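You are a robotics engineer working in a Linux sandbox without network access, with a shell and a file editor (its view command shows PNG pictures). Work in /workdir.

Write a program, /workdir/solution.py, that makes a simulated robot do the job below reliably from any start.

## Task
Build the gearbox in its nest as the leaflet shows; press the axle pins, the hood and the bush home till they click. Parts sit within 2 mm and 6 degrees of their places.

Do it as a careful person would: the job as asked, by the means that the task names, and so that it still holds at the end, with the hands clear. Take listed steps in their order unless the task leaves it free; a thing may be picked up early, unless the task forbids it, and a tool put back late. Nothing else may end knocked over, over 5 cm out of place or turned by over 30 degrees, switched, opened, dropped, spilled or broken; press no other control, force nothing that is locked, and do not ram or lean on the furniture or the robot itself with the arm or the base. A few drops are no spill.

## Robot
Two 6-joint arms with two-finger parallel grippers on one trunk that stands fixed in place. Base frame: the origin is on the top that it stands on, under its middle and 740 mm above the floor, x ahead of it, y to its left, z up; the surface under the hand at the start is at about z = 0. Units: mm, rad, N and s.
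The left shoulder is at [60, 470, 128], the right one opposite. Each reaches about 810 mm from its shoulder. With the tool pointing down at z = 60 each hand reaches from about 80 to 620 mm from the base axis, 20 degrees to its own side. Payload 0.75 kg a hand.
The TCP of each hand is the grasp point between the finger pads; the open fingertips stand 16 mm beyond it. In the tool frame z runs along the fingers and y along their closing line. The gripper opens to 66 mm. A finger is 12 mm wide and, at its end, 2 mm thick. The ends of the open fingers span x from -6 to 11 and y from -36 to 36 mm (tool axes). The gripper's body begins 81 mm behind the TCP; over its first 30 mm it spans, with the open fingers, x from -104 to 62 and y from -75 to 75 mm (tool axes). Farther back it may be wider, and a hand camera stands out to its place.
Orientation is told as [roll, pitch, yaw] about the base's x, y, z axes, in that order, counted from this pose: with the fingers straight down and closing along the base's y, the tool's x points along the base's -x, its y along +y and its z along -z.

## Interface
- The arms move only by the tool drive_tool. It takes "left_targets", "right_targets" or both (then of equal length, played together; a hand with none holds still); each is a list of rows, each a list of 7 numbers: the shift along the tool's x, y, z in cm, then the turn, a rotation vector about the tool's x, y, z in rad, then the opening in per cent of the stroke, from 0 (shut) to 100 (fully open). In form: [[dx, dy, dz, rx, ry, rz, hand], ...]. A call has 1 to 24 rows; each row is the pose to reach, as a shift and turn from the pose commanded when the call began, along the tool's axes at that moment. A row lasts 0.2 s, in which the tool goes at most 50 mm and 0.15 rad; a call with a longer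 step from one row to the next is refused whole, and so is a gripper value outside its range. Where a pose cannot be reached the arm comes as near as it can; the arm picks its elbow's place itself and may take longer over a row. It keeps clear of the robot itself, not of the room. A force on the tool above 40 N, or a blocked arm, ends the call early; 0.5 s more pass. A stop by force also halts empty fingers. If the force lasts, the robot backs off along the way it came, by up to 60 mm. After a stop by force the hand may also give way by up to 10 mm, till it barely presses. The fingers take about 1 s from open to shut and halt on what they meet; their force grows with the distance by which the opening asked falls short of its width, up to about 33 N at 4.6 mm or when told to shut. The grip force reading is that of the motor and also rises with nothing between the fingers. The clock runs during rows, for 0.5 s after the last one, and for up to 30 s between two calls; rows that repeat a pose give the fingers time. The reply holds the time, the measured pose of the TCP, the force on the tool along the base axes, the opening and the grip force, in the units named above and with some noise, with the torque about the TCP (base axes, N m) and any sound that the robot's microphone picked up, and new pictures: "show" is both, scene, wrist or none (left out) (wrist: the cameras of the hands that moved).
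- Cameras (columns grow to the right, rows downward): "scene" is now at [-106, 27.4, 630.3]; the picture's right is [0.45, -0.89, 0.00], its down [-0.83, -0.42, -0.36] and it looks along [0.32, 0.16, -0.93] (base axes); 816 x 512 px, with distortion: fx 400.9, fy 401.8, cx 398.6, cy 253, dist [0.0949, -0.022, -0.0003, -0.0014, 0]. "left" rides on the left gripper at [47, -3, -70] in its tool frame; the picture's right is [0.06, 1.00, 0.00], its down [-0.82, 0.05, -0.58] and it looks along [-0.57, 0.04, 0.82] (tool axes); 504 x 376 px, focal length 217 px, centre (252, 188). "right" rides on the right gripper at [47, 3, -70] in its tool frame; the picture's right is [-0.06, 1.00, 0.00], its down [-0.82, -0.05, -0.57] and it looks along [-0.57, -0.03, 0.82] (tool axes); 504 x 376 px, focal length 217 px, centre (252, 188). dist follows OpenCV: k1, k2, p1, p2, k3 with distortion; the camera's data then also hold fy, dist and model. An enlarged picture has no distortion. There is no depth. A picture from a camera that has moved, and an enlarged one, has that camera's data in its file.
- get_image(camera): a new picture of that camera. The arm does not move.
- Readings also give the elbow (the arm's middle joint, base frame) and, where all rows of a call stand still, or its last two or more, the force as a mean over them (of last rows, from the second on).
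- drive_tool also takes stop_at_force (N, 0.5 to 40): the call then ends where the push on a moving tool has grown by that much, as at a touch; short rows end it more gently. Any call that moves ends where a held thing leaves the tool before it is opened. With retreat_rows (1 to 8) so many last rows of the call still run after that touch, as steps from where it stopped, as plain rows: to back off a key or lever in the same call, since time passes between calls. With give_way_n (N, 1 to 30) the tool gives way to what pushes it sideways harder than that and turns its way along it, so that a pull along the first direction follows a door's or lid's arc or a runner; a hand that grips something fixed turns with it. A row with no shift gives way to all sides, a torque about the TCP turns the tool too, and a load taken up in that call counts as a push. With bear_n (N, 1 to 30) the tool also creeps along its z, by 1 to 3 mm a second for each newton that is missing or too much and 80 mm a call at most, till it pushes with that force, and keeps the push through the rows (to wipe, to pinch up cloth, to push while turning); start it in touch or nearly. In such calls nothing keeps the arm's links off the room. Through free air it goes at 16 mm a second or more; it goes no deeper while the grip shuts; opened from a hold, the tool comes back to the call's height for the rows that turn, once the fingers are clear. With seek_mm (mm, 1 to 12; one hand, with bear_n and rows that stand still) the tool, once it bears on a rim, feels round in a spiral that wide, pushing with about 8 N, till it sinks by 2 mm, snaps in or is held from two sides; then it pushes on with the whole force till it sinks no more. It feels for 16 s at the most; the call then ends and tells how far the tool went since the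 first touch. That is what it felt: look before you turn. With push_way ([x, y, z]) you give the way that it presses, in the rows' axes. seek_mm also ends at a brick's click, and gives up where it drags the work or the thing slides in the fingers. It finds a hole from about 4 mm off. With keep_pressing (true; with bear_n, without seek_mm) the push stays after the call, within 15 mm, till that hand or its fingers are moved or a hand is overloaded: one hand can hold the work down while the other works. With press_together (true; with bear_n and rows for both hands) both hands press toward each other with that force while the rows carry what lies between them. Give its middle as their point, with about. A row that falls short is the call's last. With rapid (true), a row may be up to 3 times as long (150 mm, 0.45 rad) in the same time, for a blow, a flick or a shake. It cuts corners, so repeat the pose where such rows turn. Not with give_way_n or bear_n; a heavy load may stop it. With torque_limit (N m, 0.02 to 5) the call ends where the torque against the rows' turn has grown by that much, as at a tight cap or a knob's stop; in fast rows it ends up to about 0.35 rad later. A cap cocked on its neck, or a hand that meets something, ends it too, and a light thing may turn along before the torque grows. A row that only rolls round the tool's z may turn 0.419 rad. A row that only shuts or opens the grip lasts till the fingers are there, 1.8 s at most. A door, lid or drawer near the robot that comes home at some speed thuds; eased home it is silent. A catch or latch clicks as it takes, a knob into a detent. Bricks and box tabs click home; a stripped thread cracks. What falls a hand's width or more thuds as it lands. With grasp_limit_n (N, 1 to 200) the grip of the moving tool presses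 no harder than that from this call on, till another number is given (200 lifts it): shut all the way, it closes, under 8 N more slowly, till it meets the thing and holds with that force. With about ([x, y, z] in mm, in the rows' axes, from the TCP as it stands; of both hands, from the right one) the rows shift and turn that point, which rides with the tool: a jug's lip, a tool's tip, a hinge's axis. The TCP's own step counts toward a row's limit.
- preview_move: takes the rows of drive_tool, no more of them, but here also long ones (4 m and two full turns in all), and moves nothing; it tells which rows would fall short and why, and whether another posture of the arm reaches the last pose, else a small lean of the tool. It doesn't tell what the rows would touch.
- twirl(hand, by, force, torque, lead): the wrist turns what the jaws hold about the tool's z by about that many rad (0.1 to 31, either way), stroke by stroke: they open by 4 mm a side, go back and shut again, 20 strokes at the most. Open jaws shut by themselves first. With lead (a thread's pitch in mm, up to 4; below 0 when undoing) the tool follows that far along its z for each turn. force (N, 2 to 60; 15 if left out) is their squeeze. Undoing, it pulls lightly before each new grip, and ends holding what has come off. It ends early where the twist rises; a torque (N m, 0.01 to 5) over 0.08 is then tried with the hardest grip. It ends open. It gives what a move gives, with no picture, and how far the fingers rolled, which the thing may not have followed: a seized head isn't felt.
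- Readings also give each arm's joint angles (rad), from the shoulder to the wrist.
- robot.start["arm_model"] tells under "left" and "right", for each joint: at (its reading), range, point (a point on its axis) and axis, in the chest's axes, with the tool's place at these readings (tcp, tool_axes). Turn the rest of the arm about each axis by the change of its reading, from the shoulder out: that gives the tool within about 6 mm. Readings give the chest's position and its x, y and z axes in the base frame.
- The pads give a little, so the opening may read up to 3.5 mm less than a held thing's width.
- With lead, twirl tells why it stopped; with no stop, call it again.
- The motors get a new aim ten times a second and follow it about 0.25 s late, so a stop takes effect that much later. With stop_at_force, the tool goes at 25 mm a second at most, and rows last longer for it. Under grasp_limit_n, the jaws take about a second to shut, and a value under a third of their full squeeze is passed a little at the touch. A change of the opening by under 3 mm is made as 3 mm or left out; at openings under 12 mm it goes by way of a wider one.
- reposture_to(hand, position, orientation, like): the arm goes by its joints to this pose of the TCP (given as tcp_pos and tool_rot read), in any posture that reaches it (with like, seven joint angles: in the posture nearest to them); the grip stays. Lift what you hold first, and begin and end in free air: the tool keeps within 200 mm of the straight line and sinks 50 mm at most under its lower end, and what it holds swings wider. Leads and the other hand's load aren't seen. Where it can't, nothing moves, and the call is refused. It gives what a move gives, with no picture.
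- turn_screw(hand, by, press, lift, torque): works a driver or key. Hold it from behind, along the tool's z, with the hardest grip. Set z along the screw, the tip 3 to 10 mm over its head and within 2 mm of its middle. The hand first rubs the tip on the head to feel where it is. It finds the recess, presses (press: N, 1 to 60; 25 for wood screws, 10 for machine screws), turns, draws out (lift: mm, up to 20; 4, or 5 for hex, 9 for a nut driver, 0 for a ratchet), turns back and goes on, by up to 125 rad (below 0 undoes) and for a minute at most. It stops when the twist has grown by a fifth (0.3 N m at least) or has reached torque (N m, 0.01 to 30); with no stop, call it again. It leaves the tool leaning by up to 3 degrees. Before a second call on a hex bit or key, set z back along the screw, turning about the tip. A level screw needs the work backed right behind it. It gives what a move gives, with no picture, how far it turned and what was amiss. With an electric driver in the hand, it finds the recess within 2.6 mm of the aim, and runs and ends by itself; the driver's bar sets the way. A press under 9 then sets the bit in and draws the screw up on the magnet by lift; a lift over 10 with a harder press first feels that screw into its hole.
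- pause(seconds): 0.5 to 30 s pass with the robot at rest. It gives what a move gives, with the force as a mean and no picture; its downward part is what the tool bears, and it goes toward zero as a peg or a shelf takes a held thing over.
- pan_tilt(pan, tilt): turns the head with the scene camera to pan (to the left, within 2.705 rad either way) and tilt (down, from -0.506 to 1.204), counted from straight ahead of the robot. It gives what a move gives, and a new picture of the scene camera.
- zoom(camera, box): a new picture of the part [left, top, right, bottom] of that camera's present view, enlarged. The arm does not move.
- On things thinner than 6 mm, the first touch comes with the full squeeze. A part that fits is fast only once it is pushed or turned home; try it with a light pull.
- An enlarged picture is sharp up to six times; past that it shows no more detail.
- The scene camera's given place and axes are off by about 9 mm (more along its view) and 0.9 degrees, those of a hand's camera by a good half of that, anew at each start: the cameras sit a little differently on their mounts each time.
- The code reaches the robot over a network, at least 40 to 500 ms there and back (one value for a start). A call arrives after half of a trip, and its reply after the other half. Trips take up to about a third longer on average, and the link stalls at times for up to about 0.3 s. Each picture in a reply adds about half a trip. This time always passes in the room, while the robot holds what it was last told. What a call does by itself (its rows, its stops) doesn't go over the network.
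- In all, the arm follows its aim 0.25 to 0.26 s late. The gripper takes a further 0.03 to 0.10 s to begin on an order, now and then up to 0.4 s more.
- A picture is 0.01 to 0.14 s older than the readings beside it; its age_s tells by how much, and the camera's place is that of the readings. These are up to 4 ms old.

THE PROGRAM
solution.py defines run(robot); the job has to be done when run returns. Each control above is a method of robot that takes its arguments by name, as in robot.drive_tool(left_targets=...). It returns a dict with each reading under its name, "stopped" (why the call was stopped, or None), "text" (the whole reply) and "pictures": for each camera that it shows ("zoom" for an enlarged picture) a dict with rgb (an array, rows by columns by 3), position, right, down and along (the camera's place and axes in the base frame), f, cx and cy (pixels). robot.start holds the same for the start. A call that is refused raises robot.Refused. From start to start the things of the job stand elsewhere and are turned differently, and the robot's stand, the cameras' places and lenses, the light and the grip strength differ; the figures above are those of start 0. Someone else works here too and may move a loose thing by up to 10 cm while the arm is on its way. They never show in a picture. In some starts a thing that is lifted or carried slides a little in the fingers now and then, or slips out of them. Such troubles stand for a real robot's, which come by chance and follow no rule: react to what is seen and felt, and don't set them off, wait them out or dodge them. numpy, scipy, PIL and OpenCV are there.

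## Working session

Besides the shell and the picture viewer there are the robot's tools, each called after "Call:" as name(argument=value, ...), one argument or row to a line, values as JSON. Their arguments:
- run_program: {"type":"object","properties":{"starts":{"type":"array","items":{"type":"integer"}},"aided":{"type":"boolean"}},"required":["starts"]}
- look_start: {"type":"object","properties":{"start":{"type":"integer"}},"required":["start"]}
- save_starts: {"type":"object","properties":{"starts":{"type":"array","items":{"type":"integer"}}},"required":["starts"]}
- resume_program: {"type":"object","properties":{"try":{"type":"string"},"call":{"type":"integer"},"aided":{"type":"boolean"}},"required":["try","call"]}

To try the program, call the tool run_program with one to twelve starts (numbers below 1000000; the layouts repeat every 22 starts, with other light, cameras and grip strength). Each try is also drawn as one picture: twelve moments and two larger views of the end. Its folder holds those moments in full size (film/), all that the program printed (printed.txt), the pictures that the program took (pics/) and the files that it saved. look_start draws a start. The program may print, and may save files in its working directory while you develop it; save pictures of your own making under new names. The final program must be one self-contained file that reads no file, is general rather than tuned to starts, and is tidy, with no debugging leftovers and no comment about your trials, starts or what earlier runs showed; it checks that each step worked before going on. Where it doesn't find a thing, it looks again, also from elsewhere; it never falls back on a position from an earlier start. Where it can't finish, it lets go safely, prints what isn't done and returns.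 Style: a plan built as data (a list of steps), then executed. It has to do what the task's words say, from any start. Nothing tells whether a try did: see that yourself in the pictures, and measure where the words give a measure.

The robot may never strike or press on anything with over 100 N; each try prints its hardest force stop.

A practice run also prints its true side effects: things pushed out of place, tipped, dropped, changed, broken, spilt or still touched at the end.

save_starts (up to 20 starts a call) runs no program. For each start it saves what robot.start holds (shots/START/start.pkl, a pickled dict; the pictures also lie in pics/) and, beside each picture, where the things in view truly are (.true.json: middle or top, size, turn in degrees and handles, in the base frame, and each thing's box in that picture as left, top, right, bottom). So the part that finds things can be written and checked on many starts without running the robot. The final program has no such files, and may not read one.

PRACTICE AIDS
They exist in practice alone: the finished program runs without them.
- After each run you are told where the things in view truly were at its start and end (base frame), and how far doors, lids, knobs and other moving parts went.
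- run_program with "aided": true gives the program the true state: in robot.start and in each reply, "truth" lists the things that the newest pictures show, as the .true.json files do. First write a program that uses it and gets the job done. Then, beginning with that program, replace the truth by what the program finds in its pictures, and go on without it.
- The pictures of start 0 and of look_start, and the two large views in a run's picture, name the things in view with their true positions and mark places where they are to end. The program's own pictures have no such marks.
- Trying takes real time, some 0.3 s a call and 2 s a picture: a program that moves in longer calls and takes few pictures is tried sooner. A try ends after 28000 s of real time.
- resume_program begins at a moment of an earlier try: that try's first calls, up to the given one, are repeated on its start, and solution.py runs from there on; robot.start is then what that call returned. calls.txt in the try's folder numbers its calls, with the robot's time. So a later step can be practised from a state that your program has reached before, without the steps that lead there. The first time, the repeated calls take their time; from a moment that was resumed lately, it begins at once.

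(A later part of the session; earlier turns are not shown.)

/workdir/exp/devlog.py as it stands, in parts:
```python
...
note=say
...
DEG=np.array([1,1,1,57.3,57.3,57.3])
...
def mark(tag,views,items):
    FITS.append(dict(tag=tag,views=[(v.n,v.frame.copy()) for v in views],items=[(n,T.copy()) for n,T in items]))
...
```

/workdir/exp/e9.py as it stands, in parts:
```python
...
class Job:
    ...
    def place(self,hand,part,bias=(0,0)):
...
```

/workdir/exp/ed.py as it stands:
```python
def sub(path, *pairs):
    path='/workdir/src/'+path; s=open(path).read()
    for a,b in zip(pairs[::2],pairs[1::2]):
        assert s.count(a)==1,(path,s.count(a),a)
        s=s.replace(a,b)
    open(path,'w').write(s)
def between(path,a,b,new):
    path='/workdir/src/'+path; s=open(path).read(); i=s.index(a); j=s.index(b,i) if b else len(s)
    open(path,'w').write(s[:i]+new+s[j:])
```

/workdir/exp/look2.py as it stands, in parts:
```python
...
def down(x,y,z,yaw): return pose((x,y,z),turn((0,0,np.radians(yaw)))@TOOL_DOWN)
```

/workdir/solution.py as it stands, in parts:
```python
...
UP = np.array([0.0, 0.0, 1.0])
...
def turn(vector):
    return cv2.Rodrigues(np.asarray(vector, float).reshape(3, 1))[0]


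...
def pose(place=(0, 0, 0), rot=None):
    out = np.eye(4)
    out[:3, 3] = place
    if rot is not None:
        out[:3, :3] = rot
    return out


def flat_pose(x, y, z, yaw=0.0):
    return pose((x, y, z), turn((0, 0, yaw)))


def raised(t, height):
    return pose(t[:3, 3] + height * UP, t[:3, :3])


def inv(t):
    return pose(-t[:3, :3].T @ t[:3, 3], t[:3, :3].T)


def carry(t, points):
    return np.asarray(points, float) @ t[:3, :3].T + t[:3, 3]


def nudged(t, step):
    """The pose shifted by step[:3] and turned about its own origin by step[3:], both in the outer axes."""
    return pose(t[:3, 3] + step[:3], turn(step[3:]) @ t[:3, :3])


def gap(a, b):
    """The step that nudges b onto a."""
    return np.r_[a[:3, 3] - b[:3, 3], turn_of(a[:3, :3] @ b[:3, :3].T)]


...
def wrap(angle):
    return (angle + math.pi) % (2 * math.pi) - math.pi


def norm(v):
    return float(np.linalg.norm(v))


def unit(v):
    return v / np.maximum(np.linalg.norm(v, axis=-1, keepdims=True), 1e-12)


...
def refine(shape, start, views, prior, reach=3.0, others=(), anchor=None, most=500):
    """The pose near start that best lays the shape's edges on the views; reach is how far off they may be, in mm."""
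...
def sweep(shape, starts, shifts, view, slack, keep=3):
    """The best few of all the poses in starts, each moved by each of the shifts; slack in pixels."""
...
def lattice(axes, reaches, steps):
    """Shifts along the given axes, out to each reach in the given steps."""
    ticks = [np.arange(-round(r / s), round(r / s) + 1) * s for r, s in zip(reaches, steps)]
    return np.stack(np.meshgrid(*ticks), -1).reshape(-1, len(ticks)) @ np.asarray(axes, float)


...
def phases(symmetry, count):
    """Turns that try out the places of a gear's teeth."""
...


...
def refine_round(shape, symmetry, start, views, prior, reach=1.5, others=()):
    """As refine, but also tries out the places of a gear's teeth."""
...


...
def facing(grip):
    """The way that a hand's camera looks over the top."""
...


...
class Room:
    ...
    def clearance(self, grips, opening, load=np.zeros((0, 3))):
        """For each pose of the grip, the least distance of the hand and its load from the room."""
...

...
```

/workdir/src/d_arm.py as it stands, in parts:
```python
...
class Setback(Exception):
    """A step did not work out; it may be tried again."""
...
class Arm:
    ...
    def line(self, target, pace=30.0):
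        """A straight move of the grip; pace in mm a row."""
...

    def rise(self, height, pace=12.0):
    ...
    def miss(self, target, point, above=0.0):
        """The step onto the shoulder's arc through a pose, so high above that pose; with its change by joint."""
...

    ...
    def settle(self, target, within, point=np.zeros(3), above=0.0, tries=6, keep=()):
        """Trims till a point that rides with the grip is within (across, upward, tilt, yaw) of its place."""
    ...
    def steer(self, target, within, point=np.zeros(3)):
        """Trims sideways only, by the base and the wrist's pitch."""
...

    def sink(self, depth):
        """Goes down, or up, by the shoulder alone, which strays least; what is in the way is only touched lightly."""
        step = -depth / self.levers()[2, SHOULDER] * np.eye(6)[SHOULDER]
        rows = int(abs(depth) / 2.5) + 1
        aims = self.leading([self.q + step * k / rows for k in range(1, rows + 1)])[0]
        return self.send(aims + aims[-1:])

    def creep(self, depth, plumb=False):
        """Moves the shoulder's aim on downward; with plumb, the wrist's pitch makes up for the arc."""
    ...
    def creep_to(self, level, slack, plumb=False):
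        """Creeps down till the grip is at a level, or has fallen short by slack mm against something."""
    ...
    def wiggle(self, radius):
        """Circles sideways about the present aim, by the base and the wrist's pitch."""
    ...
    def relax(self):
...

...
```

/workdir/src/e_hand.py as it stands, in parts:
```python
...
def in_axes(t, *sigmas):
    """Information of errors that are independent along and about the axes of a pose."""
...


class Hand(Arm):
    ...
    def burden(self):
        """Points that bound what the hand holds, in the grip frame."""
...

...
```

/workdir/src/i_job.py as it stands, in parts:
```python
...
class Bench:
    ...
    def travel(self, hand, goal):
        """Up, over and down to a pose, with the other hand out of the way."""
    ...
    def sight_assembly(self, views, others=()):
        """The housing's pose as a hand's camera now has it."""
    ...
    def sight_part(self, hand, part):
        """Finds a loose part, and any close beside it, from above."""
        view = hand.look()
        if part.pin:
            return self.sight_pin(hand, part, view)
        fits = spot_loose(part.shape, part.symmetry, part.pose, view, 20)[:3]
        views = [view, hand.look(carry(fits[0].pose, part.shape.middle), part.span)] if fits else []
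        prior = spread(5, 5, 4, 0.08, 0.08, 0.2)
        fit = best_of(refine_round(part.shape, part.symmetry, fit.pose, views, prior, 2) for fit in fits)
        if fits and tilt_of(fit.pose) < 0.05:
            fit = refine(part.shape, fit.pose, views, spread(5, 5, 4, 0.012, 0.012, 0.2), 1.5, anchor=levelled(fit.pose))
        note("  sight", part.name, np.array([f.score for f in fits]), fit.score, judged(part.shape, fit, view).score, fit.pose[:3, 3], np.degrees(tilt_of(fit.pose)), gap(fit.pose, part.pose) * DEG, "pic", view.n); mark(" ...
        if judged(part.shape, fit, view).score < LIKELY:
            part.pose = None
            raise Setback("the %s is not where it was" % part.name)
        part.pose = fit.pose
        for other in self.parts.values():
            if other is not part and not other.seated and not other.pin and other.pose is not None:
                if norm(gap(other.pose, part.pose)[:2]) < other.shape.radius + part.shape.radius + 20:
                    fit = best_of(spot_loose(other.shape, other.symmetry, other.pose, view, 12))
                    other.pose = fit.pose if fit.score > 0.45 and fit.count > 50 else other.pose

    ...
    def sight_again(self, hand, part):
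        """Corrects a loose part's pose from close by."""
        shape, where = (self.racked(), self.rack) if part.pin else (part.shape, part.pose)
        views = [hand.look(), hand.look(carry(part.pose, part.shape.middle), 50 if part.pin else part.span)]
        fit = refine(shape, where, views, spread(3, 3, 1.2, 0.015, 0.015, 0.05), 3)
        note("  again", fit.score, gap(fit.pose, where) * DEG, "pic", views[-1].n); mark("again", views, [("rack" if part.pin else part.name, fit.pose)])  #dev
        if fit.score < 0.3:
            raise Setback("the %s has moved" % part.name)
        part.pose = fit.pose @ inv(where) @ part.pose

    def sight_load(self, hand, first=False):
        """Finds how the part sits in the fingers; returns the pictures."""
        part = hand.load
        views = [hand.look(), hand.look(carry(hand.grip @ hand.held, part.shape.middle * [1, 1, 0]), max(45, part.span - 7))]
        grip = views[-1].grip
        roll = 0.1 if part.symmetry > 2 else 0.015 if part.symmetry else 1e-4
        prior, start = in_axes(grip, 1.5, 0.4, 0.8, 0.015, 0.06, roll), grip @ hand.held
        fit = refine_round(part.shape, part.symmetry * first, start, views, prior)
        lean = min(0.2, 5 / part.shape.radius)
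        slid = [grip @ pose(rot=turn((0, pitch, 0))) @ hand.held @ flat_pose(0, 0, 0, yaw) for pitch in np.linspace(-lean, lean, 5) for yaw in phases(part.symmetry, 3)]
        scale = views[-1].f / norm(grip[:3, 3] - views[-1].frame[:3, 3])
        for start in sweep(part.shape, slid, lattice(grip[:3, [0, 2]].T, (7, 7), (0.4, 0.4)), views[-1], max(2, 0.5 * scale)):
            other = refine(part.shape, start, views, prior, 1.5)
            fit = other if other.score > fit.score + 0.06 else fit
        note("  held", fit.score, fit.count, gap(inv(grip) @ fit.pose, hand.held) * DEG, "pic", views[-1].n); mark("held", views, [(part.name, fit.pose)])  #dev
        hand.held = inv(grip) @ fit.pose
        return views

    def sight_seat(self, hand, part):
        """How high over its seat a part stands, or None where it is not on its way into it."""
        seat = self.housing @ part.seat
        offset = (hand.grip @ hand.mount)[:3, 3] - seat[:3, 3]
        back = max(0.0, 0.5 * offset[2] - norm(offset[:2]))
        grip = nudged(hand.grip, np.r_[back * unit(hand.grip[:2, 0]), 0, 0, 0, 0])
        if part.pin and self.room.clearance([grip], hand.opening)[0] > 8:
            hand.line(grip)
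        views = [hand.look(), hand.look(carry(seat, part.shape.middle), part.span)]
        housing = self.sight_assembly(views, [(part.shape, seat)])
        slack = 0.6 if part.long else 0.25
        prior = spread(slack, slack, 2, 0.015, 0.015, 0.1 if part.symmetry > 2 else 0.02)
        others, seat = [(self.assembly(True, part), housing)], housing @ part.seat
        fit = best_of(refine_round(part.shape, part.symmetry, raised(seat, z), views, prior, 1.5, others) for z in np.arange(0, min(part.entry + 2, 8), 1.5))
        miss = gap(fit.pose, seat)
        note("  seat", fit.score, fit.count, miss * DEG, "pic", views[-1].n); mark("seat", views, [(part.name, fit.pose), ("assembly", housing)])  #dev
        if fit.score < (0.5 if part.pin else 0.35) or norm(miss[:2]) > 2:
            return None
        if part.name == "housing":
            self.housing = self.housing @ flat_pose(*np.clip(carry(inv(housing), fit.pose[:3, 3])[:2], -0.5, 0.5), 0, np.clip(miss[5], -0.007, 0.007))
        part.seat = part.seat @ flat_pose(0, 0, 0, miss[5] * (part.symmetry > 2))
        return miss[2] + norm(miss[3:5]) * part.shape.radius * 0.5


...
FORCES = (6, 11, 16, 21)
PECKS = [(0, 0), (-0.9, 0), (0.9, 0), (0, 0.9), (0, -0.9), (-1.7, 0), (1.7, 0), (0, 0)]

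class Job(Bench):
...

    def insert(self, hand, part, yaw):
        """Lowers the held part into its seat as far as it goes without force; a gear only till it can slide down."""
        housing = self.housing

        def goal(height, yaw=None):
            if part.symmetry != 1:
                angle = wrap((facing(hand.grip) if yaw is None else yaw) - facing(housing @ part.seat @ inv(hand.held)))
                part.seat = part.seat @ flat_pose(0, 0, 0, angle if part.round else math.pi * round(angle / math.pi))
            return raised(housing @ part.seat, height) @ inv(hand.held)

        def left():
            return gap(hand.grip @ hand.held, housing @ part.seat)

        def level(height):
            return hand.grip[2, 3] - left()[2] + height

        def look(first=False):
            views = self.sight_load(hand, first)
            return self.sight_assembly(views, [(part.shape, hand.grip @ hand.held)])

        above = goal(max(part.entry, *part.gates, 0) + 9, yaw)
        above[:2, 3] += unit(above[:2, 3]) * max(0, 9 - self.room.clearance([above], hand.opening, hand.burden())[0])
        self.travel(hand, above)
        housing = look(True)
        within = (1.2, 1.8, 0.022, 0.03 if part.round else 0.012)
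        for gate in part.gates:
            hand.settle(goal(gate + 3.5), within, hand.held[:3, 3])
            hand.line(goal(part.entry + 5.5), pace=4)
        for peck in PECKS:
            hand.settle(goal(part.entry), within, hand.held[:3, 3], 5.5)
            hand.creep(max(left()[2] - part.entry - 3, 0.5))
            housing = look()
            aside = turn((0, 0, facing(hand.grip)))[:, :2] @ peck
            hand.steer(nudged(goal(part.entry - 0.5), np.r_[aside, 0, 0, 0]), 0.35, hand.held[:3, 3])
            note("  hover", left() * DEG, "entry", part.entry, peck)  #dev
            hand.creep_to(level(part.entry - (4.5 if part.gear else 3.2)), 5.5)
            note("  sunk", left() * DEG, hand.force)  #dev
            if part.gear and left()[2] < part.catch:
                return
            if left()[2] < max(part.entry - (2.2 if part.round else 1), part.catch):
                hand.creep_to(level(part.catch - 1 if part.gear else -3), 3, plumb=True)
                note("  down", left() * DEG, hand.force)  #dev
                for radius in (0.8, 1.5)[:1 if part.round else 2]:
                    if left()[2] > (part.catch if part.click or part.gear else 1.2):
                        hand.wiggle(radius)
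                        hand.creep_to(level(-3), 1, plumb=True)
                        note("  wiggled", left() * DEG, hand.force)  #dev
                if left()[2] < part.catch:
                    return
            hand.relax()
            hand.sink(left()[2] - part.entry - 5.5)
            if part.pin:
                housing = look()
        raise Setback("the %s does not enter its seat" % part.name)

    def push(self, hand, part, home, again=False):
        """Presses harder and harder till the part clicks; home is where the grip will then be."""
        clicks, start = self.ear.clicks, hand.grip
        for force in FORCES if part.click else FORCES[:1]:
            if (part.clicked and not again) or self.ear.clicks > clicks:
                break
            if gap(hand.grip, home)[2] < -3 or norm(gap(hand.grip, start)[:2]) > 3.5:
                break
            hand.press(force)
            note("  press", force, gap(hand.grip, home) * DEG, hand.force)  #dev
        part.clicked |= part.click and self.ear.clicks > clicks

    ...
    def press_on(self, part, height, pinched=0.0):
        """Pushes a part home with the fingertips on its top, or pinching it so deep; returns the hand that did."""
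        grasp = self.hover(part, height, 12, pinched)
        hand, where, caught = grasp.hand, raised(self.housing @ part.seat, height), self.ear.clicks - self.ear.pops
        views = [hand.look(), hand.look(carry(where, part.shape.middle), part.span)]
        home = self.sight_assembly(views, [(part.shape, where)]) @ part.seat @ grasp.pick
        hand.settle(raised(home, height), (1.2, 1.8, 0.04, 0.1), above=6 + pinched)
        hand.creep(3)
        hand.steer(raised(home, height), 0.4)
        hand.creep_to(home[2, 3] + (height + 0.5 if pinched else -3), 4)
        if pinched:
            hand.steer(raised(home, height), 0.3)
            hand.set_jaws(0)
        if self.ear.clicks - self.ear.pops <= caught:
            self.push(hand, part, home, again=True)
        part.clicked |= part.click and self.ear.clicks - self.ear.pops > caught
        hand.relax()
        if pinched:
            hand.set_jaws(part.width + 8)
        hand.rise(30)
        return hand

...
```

```bash
cd /workdir && cat src/h_grasp.py src/g_room.py src/c_search.py src/e_head.py
```

```text
# ---------------------------------------------------------------- choosing how to take a part


class Grasp:
    """pick is the grip's pose in the part's frame as it lies, and hold the one that the shut jaws will give."""

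    def __init__(self, hand, hold, pick, seat, cost):
        self.hand, self.hold, self.pick, self.seat, self.cost = hand, hold, pick, seat, cost


def cruising(grip, load=np.zeros((0, 3))):
    """The grip raised till it and its load pass over everything on the top."""
    return raised(grip, max(0.0, CRUISE - min([grip[2, 3], *carry(grip, load)[:, 2]])))


class Planner:
    def __init__(self, robot, hands, room):
        self.robot, self.hands, self.room = robot, hands, room

    def strain(self, hand, grips, opening, clutter, care=1.5):
        """How awkward each pose of the grip is; infinite where there is no room for it."""
        grips = np.array(grips)
        clear = np.min([self.room.clearance(grips + pose(height * UP) - np.eye(4), opening) for height in (0, 25, 55)], 0)
        tips = placed(grips, np.vstack([finger_points(o, (2.5, 4.5, 7, 10, 14, 18, 23), 6) for o in (opening, opening - 4)]))
        near = np.minimum(clutter.query(tips, distance_upper_bound=4)[0], tips[..., 2] - 1).min(1)
        reach = np.linalg.norm(placed(grips, np.array([[0, 0, -200.0]]))[:, 0, :2] - hand.base, axis=1)
        twists = np.abs([twist(hand, grip) for grip in grips])
        cost = np.square(np.maximum(20 - clear, 0) / 5) + care * np.square(np.maximum(3.5 - near, 0))
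        cost += np.square(np.arccos(-np.maximum(grips[:, 2, 2], -1)) / 0.4) + 0.3 * twists ** 2 + (twists / 2.6) ** 8
        cost += np.square(np.maximum(reach - 500, 0) / 25)
        return np.where((clear > 2) & (reach < 600) & (twists < 2.95), cost, np.inf)

    def reaches(self, hand, grip, opening):
        """Whether the arm gets to a pose and a little way round it."""
        try:
            way = self.room.route(hand, cruising(hand.grip), cruising(grip), opening, np.zeros((0, 3)))
            way += [raised(cruising(grip), 20)] + [nudged(grip, np.r_[x, y, 0, 0, 0, 0.02 * x]) for x, y in ((0, 0), (3, 0), (0, 3), (-3, 0), (0, -3))]
            path = hand.angles_along(way, 0.06)
            path = path[:-7:len(path) // 17 + 1] + path[-7:]
            return "fall short" not in self.robot.preview_move(**hand.rows_for(path, opening))["text"]
        except (Setback, self.robot.Refused):
            return False

    def choose(self, part, clutter, seat=None, hands=None):
        """The easiest grasp of a part among the clutter; with a seat, one that also serves to put it there."""
        options, turns = [], part.turns()
        rolls = [pose(rot=turn((roll, 0, 0))) for roll in ((0,) if part.round or part.long else (0, -0.17, 0.17, -0.3, 0.3))]
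        for hand in hands or self.hands:
            for hold, cost in part.holds():
                picks = [(t @ hold, t @ hold @ roll) for t in turns for roll in rolls]
                taking = self.strain(hand, [part.pose @ pick for _, pick in picks], part.opening, clutter)
                taking += np.tile([(norm(turn_of(roll[:3, :3])) / 0.13) ** 2 for roll in rolls], len(turns))
                putting = np.zeros(1)
                if seat is not None and np.isfinite(taking).any():
                    putting = self.strain(hand, [seat @ t @ hold for t in turns], part.width + 5, clutter, 1.5 if part.round else 0.2)
                for i in np.argsort(taking)[:3]:
                    for j in np.argsort(putting)[:3]:
                        goal = None if seat is None else seat @ turns[j] @ hold
                        options.append(Grasp(hand, *picks[i], goal, cost + taking[i] + putting[j]))
        verdicts = {}
        for grasp in sorted(options, key=lambda option: option.cost)[:30]:
            ends = [(part.pose @ grasp.pick, part.opening)] + [(grasp.seat, part.width + 5)] * (seat is not None)
            for grip, opening in ends if np.isfinite(grasp.cost) else []:
                key = (grasp.hand.side, grip.round(2).tobytes())
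                if key not in verdicts:
                    verdicts[key] = self.reaches(grasp.hand, grip, opening)
                if not verdicts[key]:
                    break
            else:
                return grasp if np.isfinite(grasp.cost) else None
        return None


# ---------------------------------------------------------------- room to move

CRUISE = 58.0


def box_points(xs, ys, zs, counts):
    return np.stack(np.meshgrid(*(np.linspace(*ends, n) for ends, n in zip((xs, ys, zs), counts))), -1).reshape(-1, 3)


GRIPPER = np.vstack([
    box_points((-33, 28), (-75, 75), (-115, -97), (3, 7, 2)),
    box_points((30, 59), (-12, 12), (-112, -95), (2, 2, 2)),
    box_points((-106, -60), (-24, 24), (-160, -125), (2, 3, 2)),
    box_points((-25, 25), (-30, 30), (-215, -140), (2, 2, 3)),
])


def finger_points(opening, heights, across):
    return np.array([(x, side * (opening / 2 + min(1.6 + 0.46 * h, 24)), -h) for h in heights for side in (1, -1)
                     for x in np.linspace(-min(5 + 0.343 * h, 28), min(5 + 0.25 * h, 26), across)])


def placed(poses, points):
    """The points carried by each of the poses."""
    poses = np.asarray(poses)
    return points @ poses[:, :3, :3].transpose(0, 2, 1) + poses[:, None, :3, 3]


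def from_column(points, centre, radius, height):
    out, up = np.linalg.norm(points[..., :2] - centre, axis=-1) - radius, points[..., 2] - height
    return np.hypot(np.maximum(out, 0), np.maximum(up, 0)) + np.minimum(np.maximum(out, up), 0)


def facing(grip):
    """The way that a hand's camera looks over the top."""
    return math.atan2(-grip[0, 1], grip[1, 1])


def bearing(hand, place):
    return math.atan2(place[1] - hand.base[1], place[0] - hand.base[0])


def twist(hand, grip):
    """How far the hand is turned from facing away from its shoulder."""
    return wrap(facing(grip) - bearing(hand, grip[:3, 3]))


def between(hand, start, goal, place, share):
    """A grip at a place, with so much of the turn from start to goal done the way that the wrist allows."""
    leans = [downward((0, 0, 0), facing(t))[:3, :3].T @ t[:3, :3] for t in (start, goal)]
    yaw = bearing(hand, place) + twist(hand, start) * (1 - share) + twist(hand, goal) * share
    return downward(place, yaw) @ pose(rot=leans[0] @ turn(share * turn_of(leans[0].T @ leans[1])))


class Room:
    """The large things that a hand must keep clear of."""

    def __init__(self):
        self.leaflet = None

    def distance(self, points):
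        x, y, z = np.moveaxis(points, -1, 0)
        gaps = [from_column(points, 0, 51, 52), from_column(points, 0, 33, 102), x + 330]
        gaps.append(np.hypot(x + MAST_LEAN * np.maximum(z - 100, 0), y) * 0.95 - 20)
        for base in ((60, 470), (60, -470)):
            gaps += [from_column(points, base, 112, 88), from_column(points, base, 45, 260)]
        if self.leaflet is not None:
            x, y, z = np.moveaxis(carry(inv(self.leaflet), points), -1, 0)
            gaps.append(np.max([x * math.sin(LEAFLET_SLOPE) + z * math.cos(LEAFLET_SLOPE), np.abs(y) - 210, z - 265], 0) - 6)
        return np.min(gaps, 0)

    def clearance(self, grips, opening, load=np.zeros((0, 3))):
        """For each pose of the grip, the least distance of the hand and its load from the room."""
        body = placed(grips, GRIPPER)
        rest = placed(grips, np.vstack([finger_points(opening, range(0, 81, 16), 3), load]))
        return np.min([self.distance(body).min(1), body[..., 2].min(1) - 32, self.distance(rest).min(1)], 0)

    def route(self, hand, start, goal, opening, load):
        """Poses from start to goal, by the shortest way round the room's things."""
        ends = self.clearance([start, goal], opening, load)
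        a, b = start[:3, 3], goal[:3, 3]
        corners = [np.r_[x, y * hand.sign, (a[2] + b[2]) / 2] for x in range(-60, 300, 50) for y in range(-40, 320, 50)]
        ways = [((a + b) / 2, 0.5)] + [(corner, share) for corner in corners for share in (0.5, 0.0, 1.0)]
        ways.sort(key=lambda way: round(norm(way[0] - a) + norm(way[0] - b) + 40 * abs(way[1] - 0.5)))
        swing = abs(twist(hand, goal) - twist(hand, start))
        best, least = None, np.inf
        for via, share in ways:
            path = []
            for p, q, s, t in ((a, via, 0.0, share), (via, b, share, 1.0)):
                count = int(max(norm(q - p) / 30, swing * (t - s) / 0.15)) + 1
                path += [between(hand, start, goal, p + (q - p) * k / count, s + (t - s) * k / count) for k in range(1, count + 1)]
            wanted = np.minimum(20, np.min([end - 1 + 0.08 * np.linalg.norm(np.array(path)[:, :3, 3] - p, axis=1) for end, p in zip(ends, (a, b))], 0))
            clear = self.clearance(path, opening, load)
            short = (wanted - clear).max()
            if short <= 0:
                return path
            if short < least and clear.min() > min(3, ends.min() - 1):
                best, least = path, short
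        if best is None:
            raise Setback("the %s hand has no clear way there" % hand.side)
        return best


# ---------------------------------------------------------------- finding shapes by their colours

TABLE = np.array([80.0, 143.0, 110.0])
SHEEN = {BRASS: 1.0, STEEL: 0.55}


def balance(view):
    """The gains that undo a camera's brightness and colour cast, from the green top in its picture."""
    pixels = view.rgb[::4, ::4].reshape(-1, 3).astype(float)
    green = (pixels[:, 1] > 1.3 * pixels[:, 0]) & (pixels[:, 1] > 1.1 * pixels[:, 2]) & (pixels[:, 1] > 60)
    return TABLE / np.median(pixels[green], 0) if green.mean() > 0.03 else None


def agreement(view, colour, shade, hue):
    """How well each pixel agrees with a colour, from 0 to 1; shade and hue are the tolerances."""
    ratio = np.log((view.rgb * view.gain + 15) / (np.array(colour) + 15)).astype(np.float32)
    bright = ratio.mean(2)
    return np.exp(-0.5 * (np.square(bright / shade) + np.square((ratio - bright[..., None]) / hue).sum(2)))


def likeness(view, colour, blur):
    """The blurred agreement with a colour, where the picture does not show the bare top."""
    key = tuple(colour)
    if "bare" not in view.memo:
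        view.memo["bare"] = agreement(view, TABLE, 0.3, 0.12)
    if key not in view.memo:
        view.memo[key] = agreement(view, colour, SHEEN.get(key, 0.4), 0.2) * (1 - view.memo["bare"])
    if (key, blur) not in view.memo:
        view.memo[key, blur] = cv2.GaussianBlur(view.memo[key], (0, 0), blur)
    return view.memo[key, blur]


def swatches(shape):
    """The shape from above as (colour, points, weight), the main colour first; and points just beside it."""
    if shape.swatches is None:
        step = shape.radius / 40
        places = lattice(np.eye(3)[:2], ((shape.high - shape.low) / 2 + 8)[:2], (step, step)) + shape.middle
        eye = shape.middle + 3000 * UP
        share, face = shape.hits(eye, places)
        points = (eye + (places - eye) * np.minimum(share, 1)[:, None])[face >= 0]
        colours, kind, area = np.unique(shape.colours[face[face >= 0]], axis=0, return_inverse=True, return_counts=True)
        weights = np.sqrt(area) * (area > 0.03 * area.sum())
        weights /= weights.sum()
        mixed = np.random.RandomState(0).permutation
        groups = [(colours[k], mixed(points[kind.ravel() == k])[:int(10 + 60 * weights[k])], weights[k]) for k in np.argsort(-area)]
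        apart = cKDTree(places[face >= 0]).query(places)[0]
        shape.swatches = [group for group in groups if group[2]], mixed(places[(apart > 4) & (apart < 7)])[:40]
    return shape.swatches


def colour_match(shape, where, view, shifts=np.zeros((1, 3)), slack=0.5):
    """How well the picture has the shape's colours, for a pose moved by each of the shifts."""

    def found(colour, points):
        return view.lookup(likeness(view, colour, slack), carry(where, points)[None] + shifts[:, None], 0.2).mean(1)

    groups, beside = swatches(shape)
    score = np.prod([(found(colour, points) + 0.03) ** weight for colour, points, weight in groups], 0)
    return score * (1 - 0.9 * found(groups[0][0], beside))


def search(shape, symmetry, view, places, step, keep=5):
    """Poses among the places, at any yaw, where the picture has the shape's colours; the best first."""
    pixels, depth = view.project(places + shape.middle[2] * UP)
    shown = view.inside(pixels) & (depth > 20)
    if not shown.any():
        return []
    scale = view.f / np.median(depth[shown])
    places, box = places[shown], (int(shape.radius * scale * 1.6) + 1,) * 2
    for colour, _, weight in swatches(shape)[0]:
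        places = places[view.lookup(cv2.blur(likeness(view, colour, 0.5), box), places + shape.middle[2] * UP) > 0.05 * weight ** 2]
    places = places[view.clear(places + shape.high[2] * UP)] if len(places) else places
    if len(places) == 0:
        return []
    turns = int(math.pi * shape.radius / step / symmetry) + 1 if symmetry in (1, 2) else 1
    yaws = np.arange(turns) * 2 * math.pi / max(symmetry, 1) / turns
    slack = round(max(0.5, 0.4 * step * scale), 1)
    scores = np.array([colour_match(shape, flat_pose(0, 0, 0, yaw), view, places, slack) for yaw in yaws])
    found, score = [], scores.max(0)
    while len(found) < keep and score.max() > 0.05:
        k = int(np.argmax(score))
        found.append(Fit(flat_pose(*places[k], yaws[np.argmax(scores[:, k])]), float(score[k])))
        score[np.linalg.norm(places - places[k], axis=1) < 0.8 * shape.radius] = -1
    return found


def phases(symmetry, count):
    """Turns that try out the places of a gear's teeth."""
    return np.arange(count) * 2 * math.pi / count / symmetry if symmetry > 2 else np.zeros(1)


def judged(shape, fit, view):
    """The fit with a score for both edges and colours."""
    out = Fit(fit.pose, fit.score * math.sqrt(colour_match(shape, fit.pose, view)[0]), fit.count)
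    out.edges = fit.score  #dev
    return out


def identify(shape, symmetry, view, places, keep=6):
    """The likeliest pose of the shape among the places, which lie no farther apart than its search step."""
    fits, step = [], search_step(shape)
    for rough in search(shape, symmetry, view, places, step, keep):
        near = view.around(carry(rough.pose, shape.middle), 2 * shape.radius + 8 * step)
        scale = view.f / norm(rough.pose[:3, 3] - view.frame[:3, 3])
        if symmetry in (1, 2):
            yaws = [flip * math.pi + k * step / shape.radius for k in range(-2, 3) for flip in range(3 - symmetry)]
        else:
            yaws = phases(symmetry, 3)
        starts = [rough.pose @ flat_pose(0, 0, 0, yaw) for yaw in yaws]
        shifts = lattice(np.eye(3)[:2], (2 * step, 2 * step), (step / 3, step / 3))
        for start in sweep(shape, starts, shifts, near, max(2, 0.4 * step * scale)) + starts * (symmetry > 2):
            fits.append(judged(shape, refine(shape, start, [near], spread(9, 9, 6, 0.1, 0.1, 0.2), 0.8 * step, most=250), near))
    view.memo.clear()
    return best_of(fits)


def search_step(shape):
    return max(2.0, shape.radius / 12)


def spot(shape, starts, view, reach, prior, keep=4):
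    """Fits of the shape to a near view, from the best of the starts, each moved about by up to reach mm."""
    scale = view.f / norm(starts[0][:3, 3] - view.frame[:3, 3])
    slack = min(5.0, max(2.0, reach * scale / 8))
    shifts = lattice(np.eye(3)[:2], (reach, reach), (0.6 * slack / scale,) * 2)
    return [refine(shape, start, [view], prior, max(2, 2 * slack / scale)) for start in sweep(shape, starts, shifts, view, slack, keep)]


def levelled(t):
    return flat_pose(*t[:3, 3], yaw_of(t))


def spot_loose(shape, symmetry, guess, view, reach):
    """Fits of a loose thing near a rough pose, whether it lies level or leans on something; the best first."""
    yaws = np.arange(-2, 3) * 2.0 / shape.radius if symmetry in (1, 2) else phases(symmetry, 3)
    middle, lean, prior = carry(guess, shape.middle), min(0.33, 9 / shape.radius), spread(20, 20, 6, 0.1, 0.1, 0.2)
    level = [flat_pose(*middle[:2], z + shape.middle[2], yaw_of(guess)) for z in (1, 7, 13)]
    leaning = [pose(middle, guess[:3, :3])] + [nudged(level[1], np.r_[0, 0, 0, x, y, 0]) for x, y in circle(lean, sides=6)]
    fits, shifts = [], lattice(np.eye(3)[:2], (reach, reach), (0.7, 0.7))
    for group in (level, leaning):
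        fits += spot(shape, [t @ pose(-shape.middle) @ flat_pose(0, 0, 0, yaw) for t in group for yaw in yaws], view, reach, prior)
    for start in (t @ pose(-shape.middle) for t in level + leaning if symmetry not in (1, 2)):
        shift = shifts[np.argmax(colour_match(shape, start, view, shifts, 1.5))]
        fits.append(refine_round(shape, symmetry, nudged(start, np.r_[shift, 0, 0, 0]), [view], prior, 1.5))
    return sorted((judged(shape, fit, view) for fit in fits), key=lambda fit: -fit.score)


def refine_round(shape, symmetry, start, views, prior, reach=1.5, others=()):
    """As refine, but also tries out the places of a gear's teeth."""
    return best_of(refine(shape, start @ flat_pose(0, 0, 0, yaw), views, prior, reach, others) for yaw in phases(symmetry, 4))


# ---------------------------------------------------------------- the head

AREA = np.array([(-280.0, -450.0), (430.0, 450.0)])
HEAD_TILT, DETAIL = 1.204, 1.6


def lens(view):
    """The matrix from directions in the base frame to a view's pixels."""
    return np.array([[view.f, 0, view.cx - 0.5], [0, view.f, view.cy - 0.5], [0, 0, 1]]) @ view.frame[:3, :3].T


def table_places(step, z):
    places = lattice(np.eye(3)[:2], (AREA[1] - AREA[0]) / 2 - 25, (step, step))
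    return places + [*AREA.mean(0), z]


class Head:
    def __init__(self, robot):
        self.robot = robot
        self.slants = {}
        self.covers = [(MAST, np.eye(4))]

    def overview(self, pan):
        """A picture of the top as if taken straight down, put together from enlarged pictures."""
        whole = View(self.robot.pan_tilt(pan=pan, tilt=HEAD_TILT)["pictures"]["scene"])
        eye, gain = whole.frame[:3, 3], balance(whole)
        rows, columns = (int(n) for n in (AREA[1] - AREA[0]) * DETAIL)
        cy, cx = (AREA[1] - eye[:2]) * DETAIL
        canvas = np.tile((TABLE / gain).astype(np.uint8), (rows, columns, 1))
        top = View(dict(rgb=canvas, f=eye[2] * DETAIL, cx=cx, cy=cy, position=eye, right=(0, -1, 0), down=(-1, 0, 0), along=(0, 0, -1)))
        size, pixels = np.array([whole.width, whole.height]), whole.project(table_places(30, 0))[0]
        for corner in lattice(np.eye(2), (1, 1), (1, 1)) * 0.32 + 0.32:
            low, high = corner * size, (corner + 0.36) * size
            if ((pixels > low) & (pixels < high)).all(1).sum() > 3:
                tile = View(self.robot.zoom(camera="scene", box=[int(v) for v in np.r_[low, high]])["pictures"]["zoom"])
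                warp = lens(top) @ np.linalg.inv(lens(tile))
                cv2.warpPerspective(tile.rgb, warp, (columns, rows), top.rgb, borderMode=cv2.BORDER_TRANSPARENT)
        top.pan, top.camera, top.gain, top.covers = pan, whole.frame, gain, self.covers
        if self.slants:
            top.frame = top.camera @ self.slants[min(self.slants, key=lambda p: abs(p - pan))] @ inv(top.camera) @ top.read
        note_view(top)  #dev
        return top

    def align(self, view, seen, true):
        """Learns how the camera sits on its mount from a level thing whose true pose is known."""
        fix = levelled(true) @ inv(levelled(seen))
        self.slants[view.pan] = inv(view.camera) @ fix @ view.camera
        view.frame = fix @ view.read


def find_leaflet(views):
    """Where the leaflet stands: the place with the most paper inside its outline and the most bare top outside it."""
    foot = [(0, y, 3, 1, 0, 0) for y in np.linspace(-200, 200, 24)]
    sides = [(-z / math.tan(LEAFLET_SLOPE), s * 210, z, 0, s, 0) for z in np.linspace(10, 150, 12) for s in (1, -1)]
    rim = np.array(foot + sides)
    shifts = lattice(np.eye(3)[:2], (90, 330), (4, 5)) + [-110, 0, 0]
    maps = [(view, likeness(view, PAPER, 2), agreement(view, TABLE, 0.8, 0.15)) for view in views]
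    fits = []
    for yaw in np.radians(np.arange(-12, 13, 1.5)):
        inner, outer = (carry(flat_pose(0, 0, 0, yaw), rim[:, :3] + d * rim[:, 3:])[None] + shifts[:, None] for d in (-4, 5))
        score = sum((view.lookup(paper, inner) * view.lookup(bare, outer)).mean(1) for view, paper, bare in maps)
        fits.append(Fit(flat_pose(*shifts[np.argmax(score)], yaw), score.max()))
    return best_of(fits)
```

```bash
cd /workdir && cat exp/ed.py && cat exp/devlog.py | head -80 && grep -n "== press the second" -A60 runs/026_start93/out.txt | cut -c1-170 | head -90
```

```text
def sub(path, *pairs):
    path='/workdir/src/'+path; s=open(path).read()
    for a,b in zip(pairs[::2],pairs[1::2]):
        assert s.count(a)==1,(path,s.count(a),a)
        s=s.replace(a,b)
    open(path,'w').write(s)
def between(path,a,b,new):
    path='/workdir/src/'+path; s=open(path).read(); i=s.index(a); j=s.index(b,i) if b else len(s)
    open(path,'w').write(s[:i]+new+s[j:])


import pickle, time, json, traceback
LOG=[];PICS=[];FITS=[]
def strip(r):
    return {k:v for k,v in r.items() if k not in('pictures','truth','arm_model')}
_out=open('out.txt','w')
def say(*a):
    print(*[np.round(x,2) if isinstance(x,(np.ndarray,float)) else x for x in a],file=_out,flush=True)
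note=say
np.set_printoptions(suppress=True,linewidth=200)
DEG=np.array([1,1,1,57.3,57.3,57.3])
_view_init=View.__init__
def _vi(s,picture):
    _view_init(s,picture); s.n=len(PICS)
    PICS.append(dict(file=f'p{s.n:03d}.jpg',meta={a:b for a,b in picture.items() if a!='rgb'},log=len(LOG)))
View.__init__=_vi
def note_view(v):
    cv2.imwrite(PICS[v.n]['file'],v.rgb[:,:,::-1],[cv2.IMWRITE_JPEG_QUALITY,97,cv2.IMWRITE_JPEG_SAMPLING_FACTOR,cv2.IMWRITE_JPEG_SAMPLING_FACTOR_444])
    PICS[v.n].update(frame=v.frame,gain=v.gain,grip=getattr(v,'grip',None),q=getattr(v,'q',None),pan=getattr(v,'pan',None))
_look=Hand.look
def _lk(s,*a):
    v=_look(s,*a); note_view(v); PICS[v.n].update(opening=s.opening,side=s.side); return v
Hand.look=_lk
class Spy:
    def __init__(s,robot): s.robot=robot; s.start=robot.start; s.Refused=robot.Refused; s.n=0
    def __getattr__(s,name):
        f=getattr(s.robot,name)
        def call(**k):
            r=f(**k); s.n+=1; LOG.append(dict(call=name,args=k,r=strip(r)))
            if r.get('stopped') or r.get('heard') or 'out of reach' in r['text']: say('   !',s.n,name,str(r.get('stopped'))[:110],r.get('heard'),[l[:150] for l in r['text'].split('\n') if 'out of reach' in l])
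            return r
        return call
def mark(tag,views,items):
    FITS.append(dict(tag=tag,views=[(v.n,v.frame.copy()) for v in views],items=[(n,T.copy()) for n,T in items]))
def save():
    pickle.dump(LOG,open('log.pkl','wb')); pickle.dump(PICS,open('pics.pkl','wb')); pickle.dump(FITS,open('fits.pkl','wb'))
_run=run
def run(robot):
    spy=Spy(robot)
    try: _run(spy)
    except BaseException: say(traceback.format_exc()); raise
    finally: say('== end call',spy.n,'cpu',time.process_time()); save()
100:== press the second axle pin home call 182 clock 233.0
101-  plan left 0.01 pitch 0.0 shift [0. 0.] twist [3.79 5.88]
102-  sight rack 0.65 pin 0.82 [215.79 150.19   3.62] [ 0.81 -0.26  0.06  0.55  0.41  0.46] pic 85
103-  plan left 0.01 pitch 0.0 shift [0. 0.] twist [4.15 5.88]
104-  again 0.86 [-0.05 -0.24 -0.01  0.17  0.4   0.14] pic 88
105-      settle [-0.15 -0.93 -1.05  0.02  0.51  0.06]
106-      settle [ 0.82 -1.56  0.28 -0.29 -0.09  0.09]
107-      settle [-0.24  0.1   0.17  0.22  0.13  0.11]
108-  shut 2.8 [-0.06 -0.22 -0.17 -0.12  0.19 -0.11]
109-  held 0.62 81 [ 0.98 -0.32 -0.    1.    2.74  0.  ] pic 90
110-  asm 0.67 869 [ 0.88 -0.5   0.43 -0.08  0.49 -0.13]
111-      settle [ 1.45 -4.97 -0.68 -3.8  -1.09 -0.02]
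112-      settle [ 0.7  -1.12  1.73 -0.63 -0.46  0.1 ]
113-      settle [ 0.41 -0.53  1.02 -0.5  -0.41  0.22]
114-  held 0.65 69 [ -4.05   0.32   0.6   -0.61 -10.37   0.06] pic 92
115-  asm 0.65 890 [ 0.99 -0.13  0.47  0.    0.58 -0.09]
116-      settle [-2.    4.6  -4.48  9.91  2.93  0.01] 1
117-      settle [-0.94  3.24 -4.23  9.29  2.82  0.02] 1
118-      settle [-0.36  1.09 -3.97  8.82  2.71 -0.  ] 1
119-      settle [-0.27  0.92 -3.77  8.84  2.71  0.  ] 1
120-      settle [-0.27  0.93 -3.56  8.81  2.7  -0.  ] 1
121-  hover [ 0.38 -1.67 11.86 -9.21 -2.76  0.  ] entry 8.8 (0, 0)
122-      creep 3.5 3.13 [134.02 -21.51]
123-      creep 3.14 1.41 [133.19 -21.89]
124-      creep 1.73 1.09 [133.29 -22.08]
125-      creep 0.64 0.08 [133.32 -22.17]
126-      creep 0.55 0.1 [133.22 -22.27]
127-  sunk [-0.52 -0.29  6.   -8.39 -2.72 -0.18] [-1.4  7.4  3.8]
128-      creep 3.5 1.09 [132.99 -22.6 ]
129-      creep 3.5 0.1 [132.99 -22.7 ]
130-  down [-0.74 -0.75  4.82 -8.51 -2.75 -0.08] [-1.1  8.  10.8]
131-  press 6 [-0.33  1.61  4.56 -8.5  -2.18 -0.21] [ 0.7 -7.  16.5]
132-  press 11 [-0.76  3.02  2.88 -8.12 -2.24 -0.45] [ 0.1 -5.5 22.7]
133-  press 16 [-1.8   7.91 -3.45 -6.99 -2.08 -0.46] [-1.6  8.8 23.1]
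134-  asm 0.66 749 [ 0.91 -0.04  0.39 -0.18  0.45 -0.3 ]
135-  seat 0.22 96 [ 0.1   0.08  5.51 -0.13  0.06 -0.12] pic 94
136-SETBACK the pin 2 is not in its seat
137-  plan left 0.0 pitch 0.0 shift [0. 0.] twist [1.45 5.48]
138-  sight rack 0.38 pin 0.86 [215.98 150.39   3.51] [ 0.28  0.24 -0.64 -0.57  0.33 -0.1 ] pic 95
139-  plan left 0.0 pitch 0.0 shift [0. 0.] twist [1.28 5.48]
140-  again 0.88 [-0.12  0.1   0.13  0.21  0.38  0.02] pic 98
141-      settle [-0.16  0.25 -1.15  0.16  0.21  0.1 ]
142-      settle [-0.35 -1.61 -0.87 -0.27 -0.01 -0.23]
143-      settle [-0.09 -0.51  0.81 -0.08  0.15 -0.1 ]
144-  shut 2.8 [ 0.76  0.04 -0.81 -0.08 -0.21  0.1 ]
145-  held 0.67 77 [ 0.41  0.03  0.21  0.18  1.45 -0.  ] pic 100
146-  asm 0.62 852 [ 1.06  0.24  0.39 -0.14  0.64 -0.29]
147-      settle [-0.69 -2.57  1.6  -2.45  0.37  0.  ]
148-      settle [ 0.8  -1.14  2.52 -0.59 -0.05 -0.18]
149-      settle [ 0.01  0.77 -0.31 -0.11 -0.02 -0.1 ]
150-  held 0.53 77 [-0.29 -0.53 -0.31  1.39 -2.56 -0.  ] pic 102
151-  asm 0.53 883 [ 0.62 -0.07 -0.55 -0.17 -0.23  0.11]
152-      settle [-0.82 -0.29 -7.12  2.47 -1.59  0.03] 1
153-      settle [-0.12 -0.32 -6.93  2.27 -1.66 -0.07] 1
154-  hover [ 0.33 -1.09 15.23 -3.05  1.54  0.07] entry 8.8 (0, 0)
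155-      creep 3.5 4.21 [134.88 -24.97]
156-      creep 3.5 1.49 [135.15 -25.39]
157-      creep 3.5 0.9 [135.05 -25.15]
158-      creep 3.02 0.02 [135.05 -25.36]
159-  sunk [ 0.44 -1.34  8.59 -2.49  1.68  0.03] [-0.3  3.8 10. ]
160-  held 0.61 79 [-1.18 -0.2  -0.13  0.51 -2.97 -0.  ] pic 104
```

```bash
cd /workdir && cat > /tmp/p.py <<'EOF'
from ed import *
between('i_job.py','    def sight_load(','    def sight_seat(','''    def sight_load(self, hand, first=False):
        """Finds how the part sits in the fingers, where it may have slid or swung; returns the pictures."""
        part = hand.load
        views = [hand.look(), hand.look(carry(hand.grip @ hand.held, part.shape.middle * [1, 1, 0]), max(45, part.span - 7))]
        grip = views[-1].grip
        if part.pin:
            prior = in_axes(grip, *np.array([0.6, 0.25, 0.25, 0.01, 0.02, 1e-4]) * (1 if first else 0.3))
            pitches, shifts, margin = np.arange(-6, 7) * 0.035, np.arange(-1.5, 6.1, 0.25)[:, None] * -UP, 0.12
        else:
            prior = in_axes(grip, 1.5, 0.4, 0.8, 0.015, 0.06, 0.1 if part.gear else 0.015 if part.symmetry else 1e-4)
            pitches, shifts, margin = np.linspace(-1, 1, 5) * min(0.2, 5 / part.shape.radius), lattice(grip[:3, [0, 2]].T, (7, 7), (0.4, 0.4)), 0.06
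        fit = refine_round(part.shape, part.symmetry * first, grip @ hand.held, views, prior)
        swung = [grip @ pose(-4 * UP, turn((0, pitch, 0))) @ pose(4 * UP) @ hand.held for pitch in pitches]
        slack, least = max(2, 0.5 * views[-1].f / norm(grip[:3, 3] - views[-1].frame[:3, 3])), fit.score + margin
        for start in sweep(part.shape, [t @ flat_pose(0, 0, 0, yaw) for t in swung for yaw in phases(part.symmetry, 3)], shifts, views[-1], slack):
            other = refine(part.shape, start, views, prior, 1.5)
            note("     other", other.score - least + margin, gap(inv(grip) @ other.pose, hand.held) * DEG) if part.pin else 0  #dev
            fit = other if other.score > max(least, fit.score) else fit
        note("  held", fit.score, fit.count, gap(inv(grip) @ fit.pose, hand.held) * DEG, "pic", views[-1].n); mark("held", views, [(part.name, fit.pose)])  #dev
        hand.held = inv(grip) @ fit.pose
        return views

''')
sub('i_job.py','''        if part.pin:
            self.slots.pop(0)
        hand.line(nudged(hand.grip, np.r_[12 * part.pose[:3, 2], 0, 0, 0]), pace=4)
        return grasp
''','''        if part.pin:
            self.slots.pop(0)
        hand.line(nudged(hand.grip, np.r_[12 * part.pose[:3, 2], 0, 0, 0]), pace=4)
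        if part.pin:
            hand.rise(10)
            self.sight_load(hand, True)
        return grasp
''',
'''PECKS = [(0, 0), (-0.9, 0), (0.9, 0), (0, 0.9), (0, -0.9), (-1.7, 0), (1.7, 0), (0, 0)]''',
'''PECKS = [(0, 0), (0, 0), (-0.8, 0), (0.8, 0), (0, 0), (0, 0.8), (0, -0.8), (-1.5, 0), (1.5, 0), (0, 0)]''')
between('i_job.py','    def insert(','    def push(','''    def insert(self, hand, part, yaw):
        """Lowers the held part into its seat as far as it goes without force; a gear only till it can slide down."""
        housing, clicks, top = self.housing, self.ear.clicks, max(part.entry, *part.gates, 0)
        within = np.array([1.2, 1.8, 0.022, 0.03 if part.round else 0.012])

        def goal(height, yaw=None):
            if part.symmetry != 1:
                angle = wrap((facing(hand.grip) if yaw is None else yaw) - facing(housing @ part.seat @ inv(hand.held)))
                part.seat = part.seat @ flat_pose(0, 0, 0, angle if part.round else math.pi * round(angle / math.pi))
            return raised(housing @ part.seat, height) @ inv(hand.held)

        def left():
            return gap(hand.grip @ hand.held, housing @ part.seat)[2]

        def level(height):
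            return hand.grip[2, 3] - left() + height

        def caught():
            return left() < part.catch or self.ear.clicks > clicks

        def look(views):
            return self.sight_assembly(views, [(part.shape, hand.grip @ hand.held)])

        above = goal(top + 15, yaw)
        above[:2, 3] += unit(above[:2, 3]) * max(0, 9 - self.room.clearance([above], hand.opening, hand.burden())[0])
        self.travel(hand, above)
        for number, peck in enumerate(PECKS):
            if number == 0 or part.pin:
                housing = look(self.sight_load(hand, not part.pin))
                hand.settle(goal(top), within * [2, 1.5, 1.3, 1.5], hand.held[:3, 3], 11)
            for gate in part.gates * (number == 0):
                hand.settle(goal(gate + 3.5), within, hand.held[:3, 3])
                hand.line(goal(part.entry + 5.5), pace=4)
            hand.settle(goal(part.entry), within, hand.held[:3, 3], 5.5)
            hand.creep(max(left() - part.entry - 3.5, 0.5))
            housing = look(hand.looks(carry(goal(part.entry) @ hand.held, np.zeros(3)), 45) if part.pin else self.sight_load(hand))
            aside = turn((0, 0, facing(hand.grip)))[:, :2] @ peck
            hand.close_in(nudged(goal(part.entry - 0.5), np.r_[aside, 0, 0, 0]), hand.held[:3, 3])
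            note("  hover", gap(hand.grip @ hand.held, housing @ part.seat) * DEG, "entry", part.entry, peck)  #dev
            hand.creep_to(level(part.entry - (4.5 if part.gear else 3.2)), 5.5)
            note("  sunk", gap(hand.grip @ hand.held, housing @ part.seat) * DEG, hand.force)  #dev
            if part.gear and caught():
                return
            if left() < max(part.entry - (1.2 if part.pin else 2.2 if part.round else 1), part.catch):
                hand.creep_to(level(part.catch - 1 if part.gear else -3), 3, plumb=True)
                note("  down", gap(hand.grip @ hand.held, housing @ part.seat) * DEG, hand.force)  #dev
                for radius in (0.8, 1.5)[:1 if part.round else 2]:
                    if not (caught() and (part.click or part.gear or left() < 1.2)) and left() < part.entry - 2.5 * part.pin:
                        hand.wiggle(radius)
                        hand.creep_to(level(-3), 1, plumb=True)
                        note("  wiggled", gap(hand.grip @ hand.held, housing @ part.seat) * DEG, hand.force)  #dev
            if caught():
                return
            hand.relax()
            hand.sink(left() - part.entry - (10 if part.pin else 5.5))
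        raise Setback("the %s does not enter its seat" % part.name)

''')
sub('d_arm.py','''    def sink(self, depth):''','''    def close_in(self, target, point):
        """Steers, and creeps down, in turn, till a point that rides with the grip is just above its place."""
        for _ in range(5):
            self.steer(target, 0.35, point)
            height = -self.miss(target, point)[0][2]
            if height < 2.7:
                return
            self.creep(min(2.2, height - 1.8))

    def sink(self, depth):''')
sub('e_hand.py','''        return view


def calibrate''','''        return view

    def looks(self, point, span):
        return [self.look(), self.look(point, span)]


def calibrate''')
sub('i_job.py',
'views = [hand.look(), hand.look(carry(part.pose, part.shape.middle), 50 if part.pin else part.span)]','views = hand.looks(carry(part.pose, part.shape.middle), 50 if part.pin else part.span)',
'views = [hand.look(), hand.look(carry(hand.grip @ hand.held, part.shape.middle * [1, 1, 0]), max(45, part.span - 7))]','views = hand.looks(carry(hand.grip @ hand.held, part.shape.middle * [1, 1, 0]), max(45, part.span - 7))',
'views = [hand.look(), hand.look(carry(seat, part.shape.middle), part.span)]','views = hand.looks(carry(seat, part.shape.middle), part.span)',
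'views = [hand.look(), hand.look(carry(where, part.shape.middle), part.span)]','views = hand.looks(carry(where, part.shape.middle), part.span)',
'hand.looks(carry(goal(part.entry) @ hand.held, np.zeros(3)), 45)','hand.looks((hand.grip @ hand.held)[:3, 3], 45)')
EOF
./r /tmp/p.py && ./build exp/devlog.py && python3 -c "import ast;ast.parse(open('solution.py').read())"
```

```text
(no output)
```

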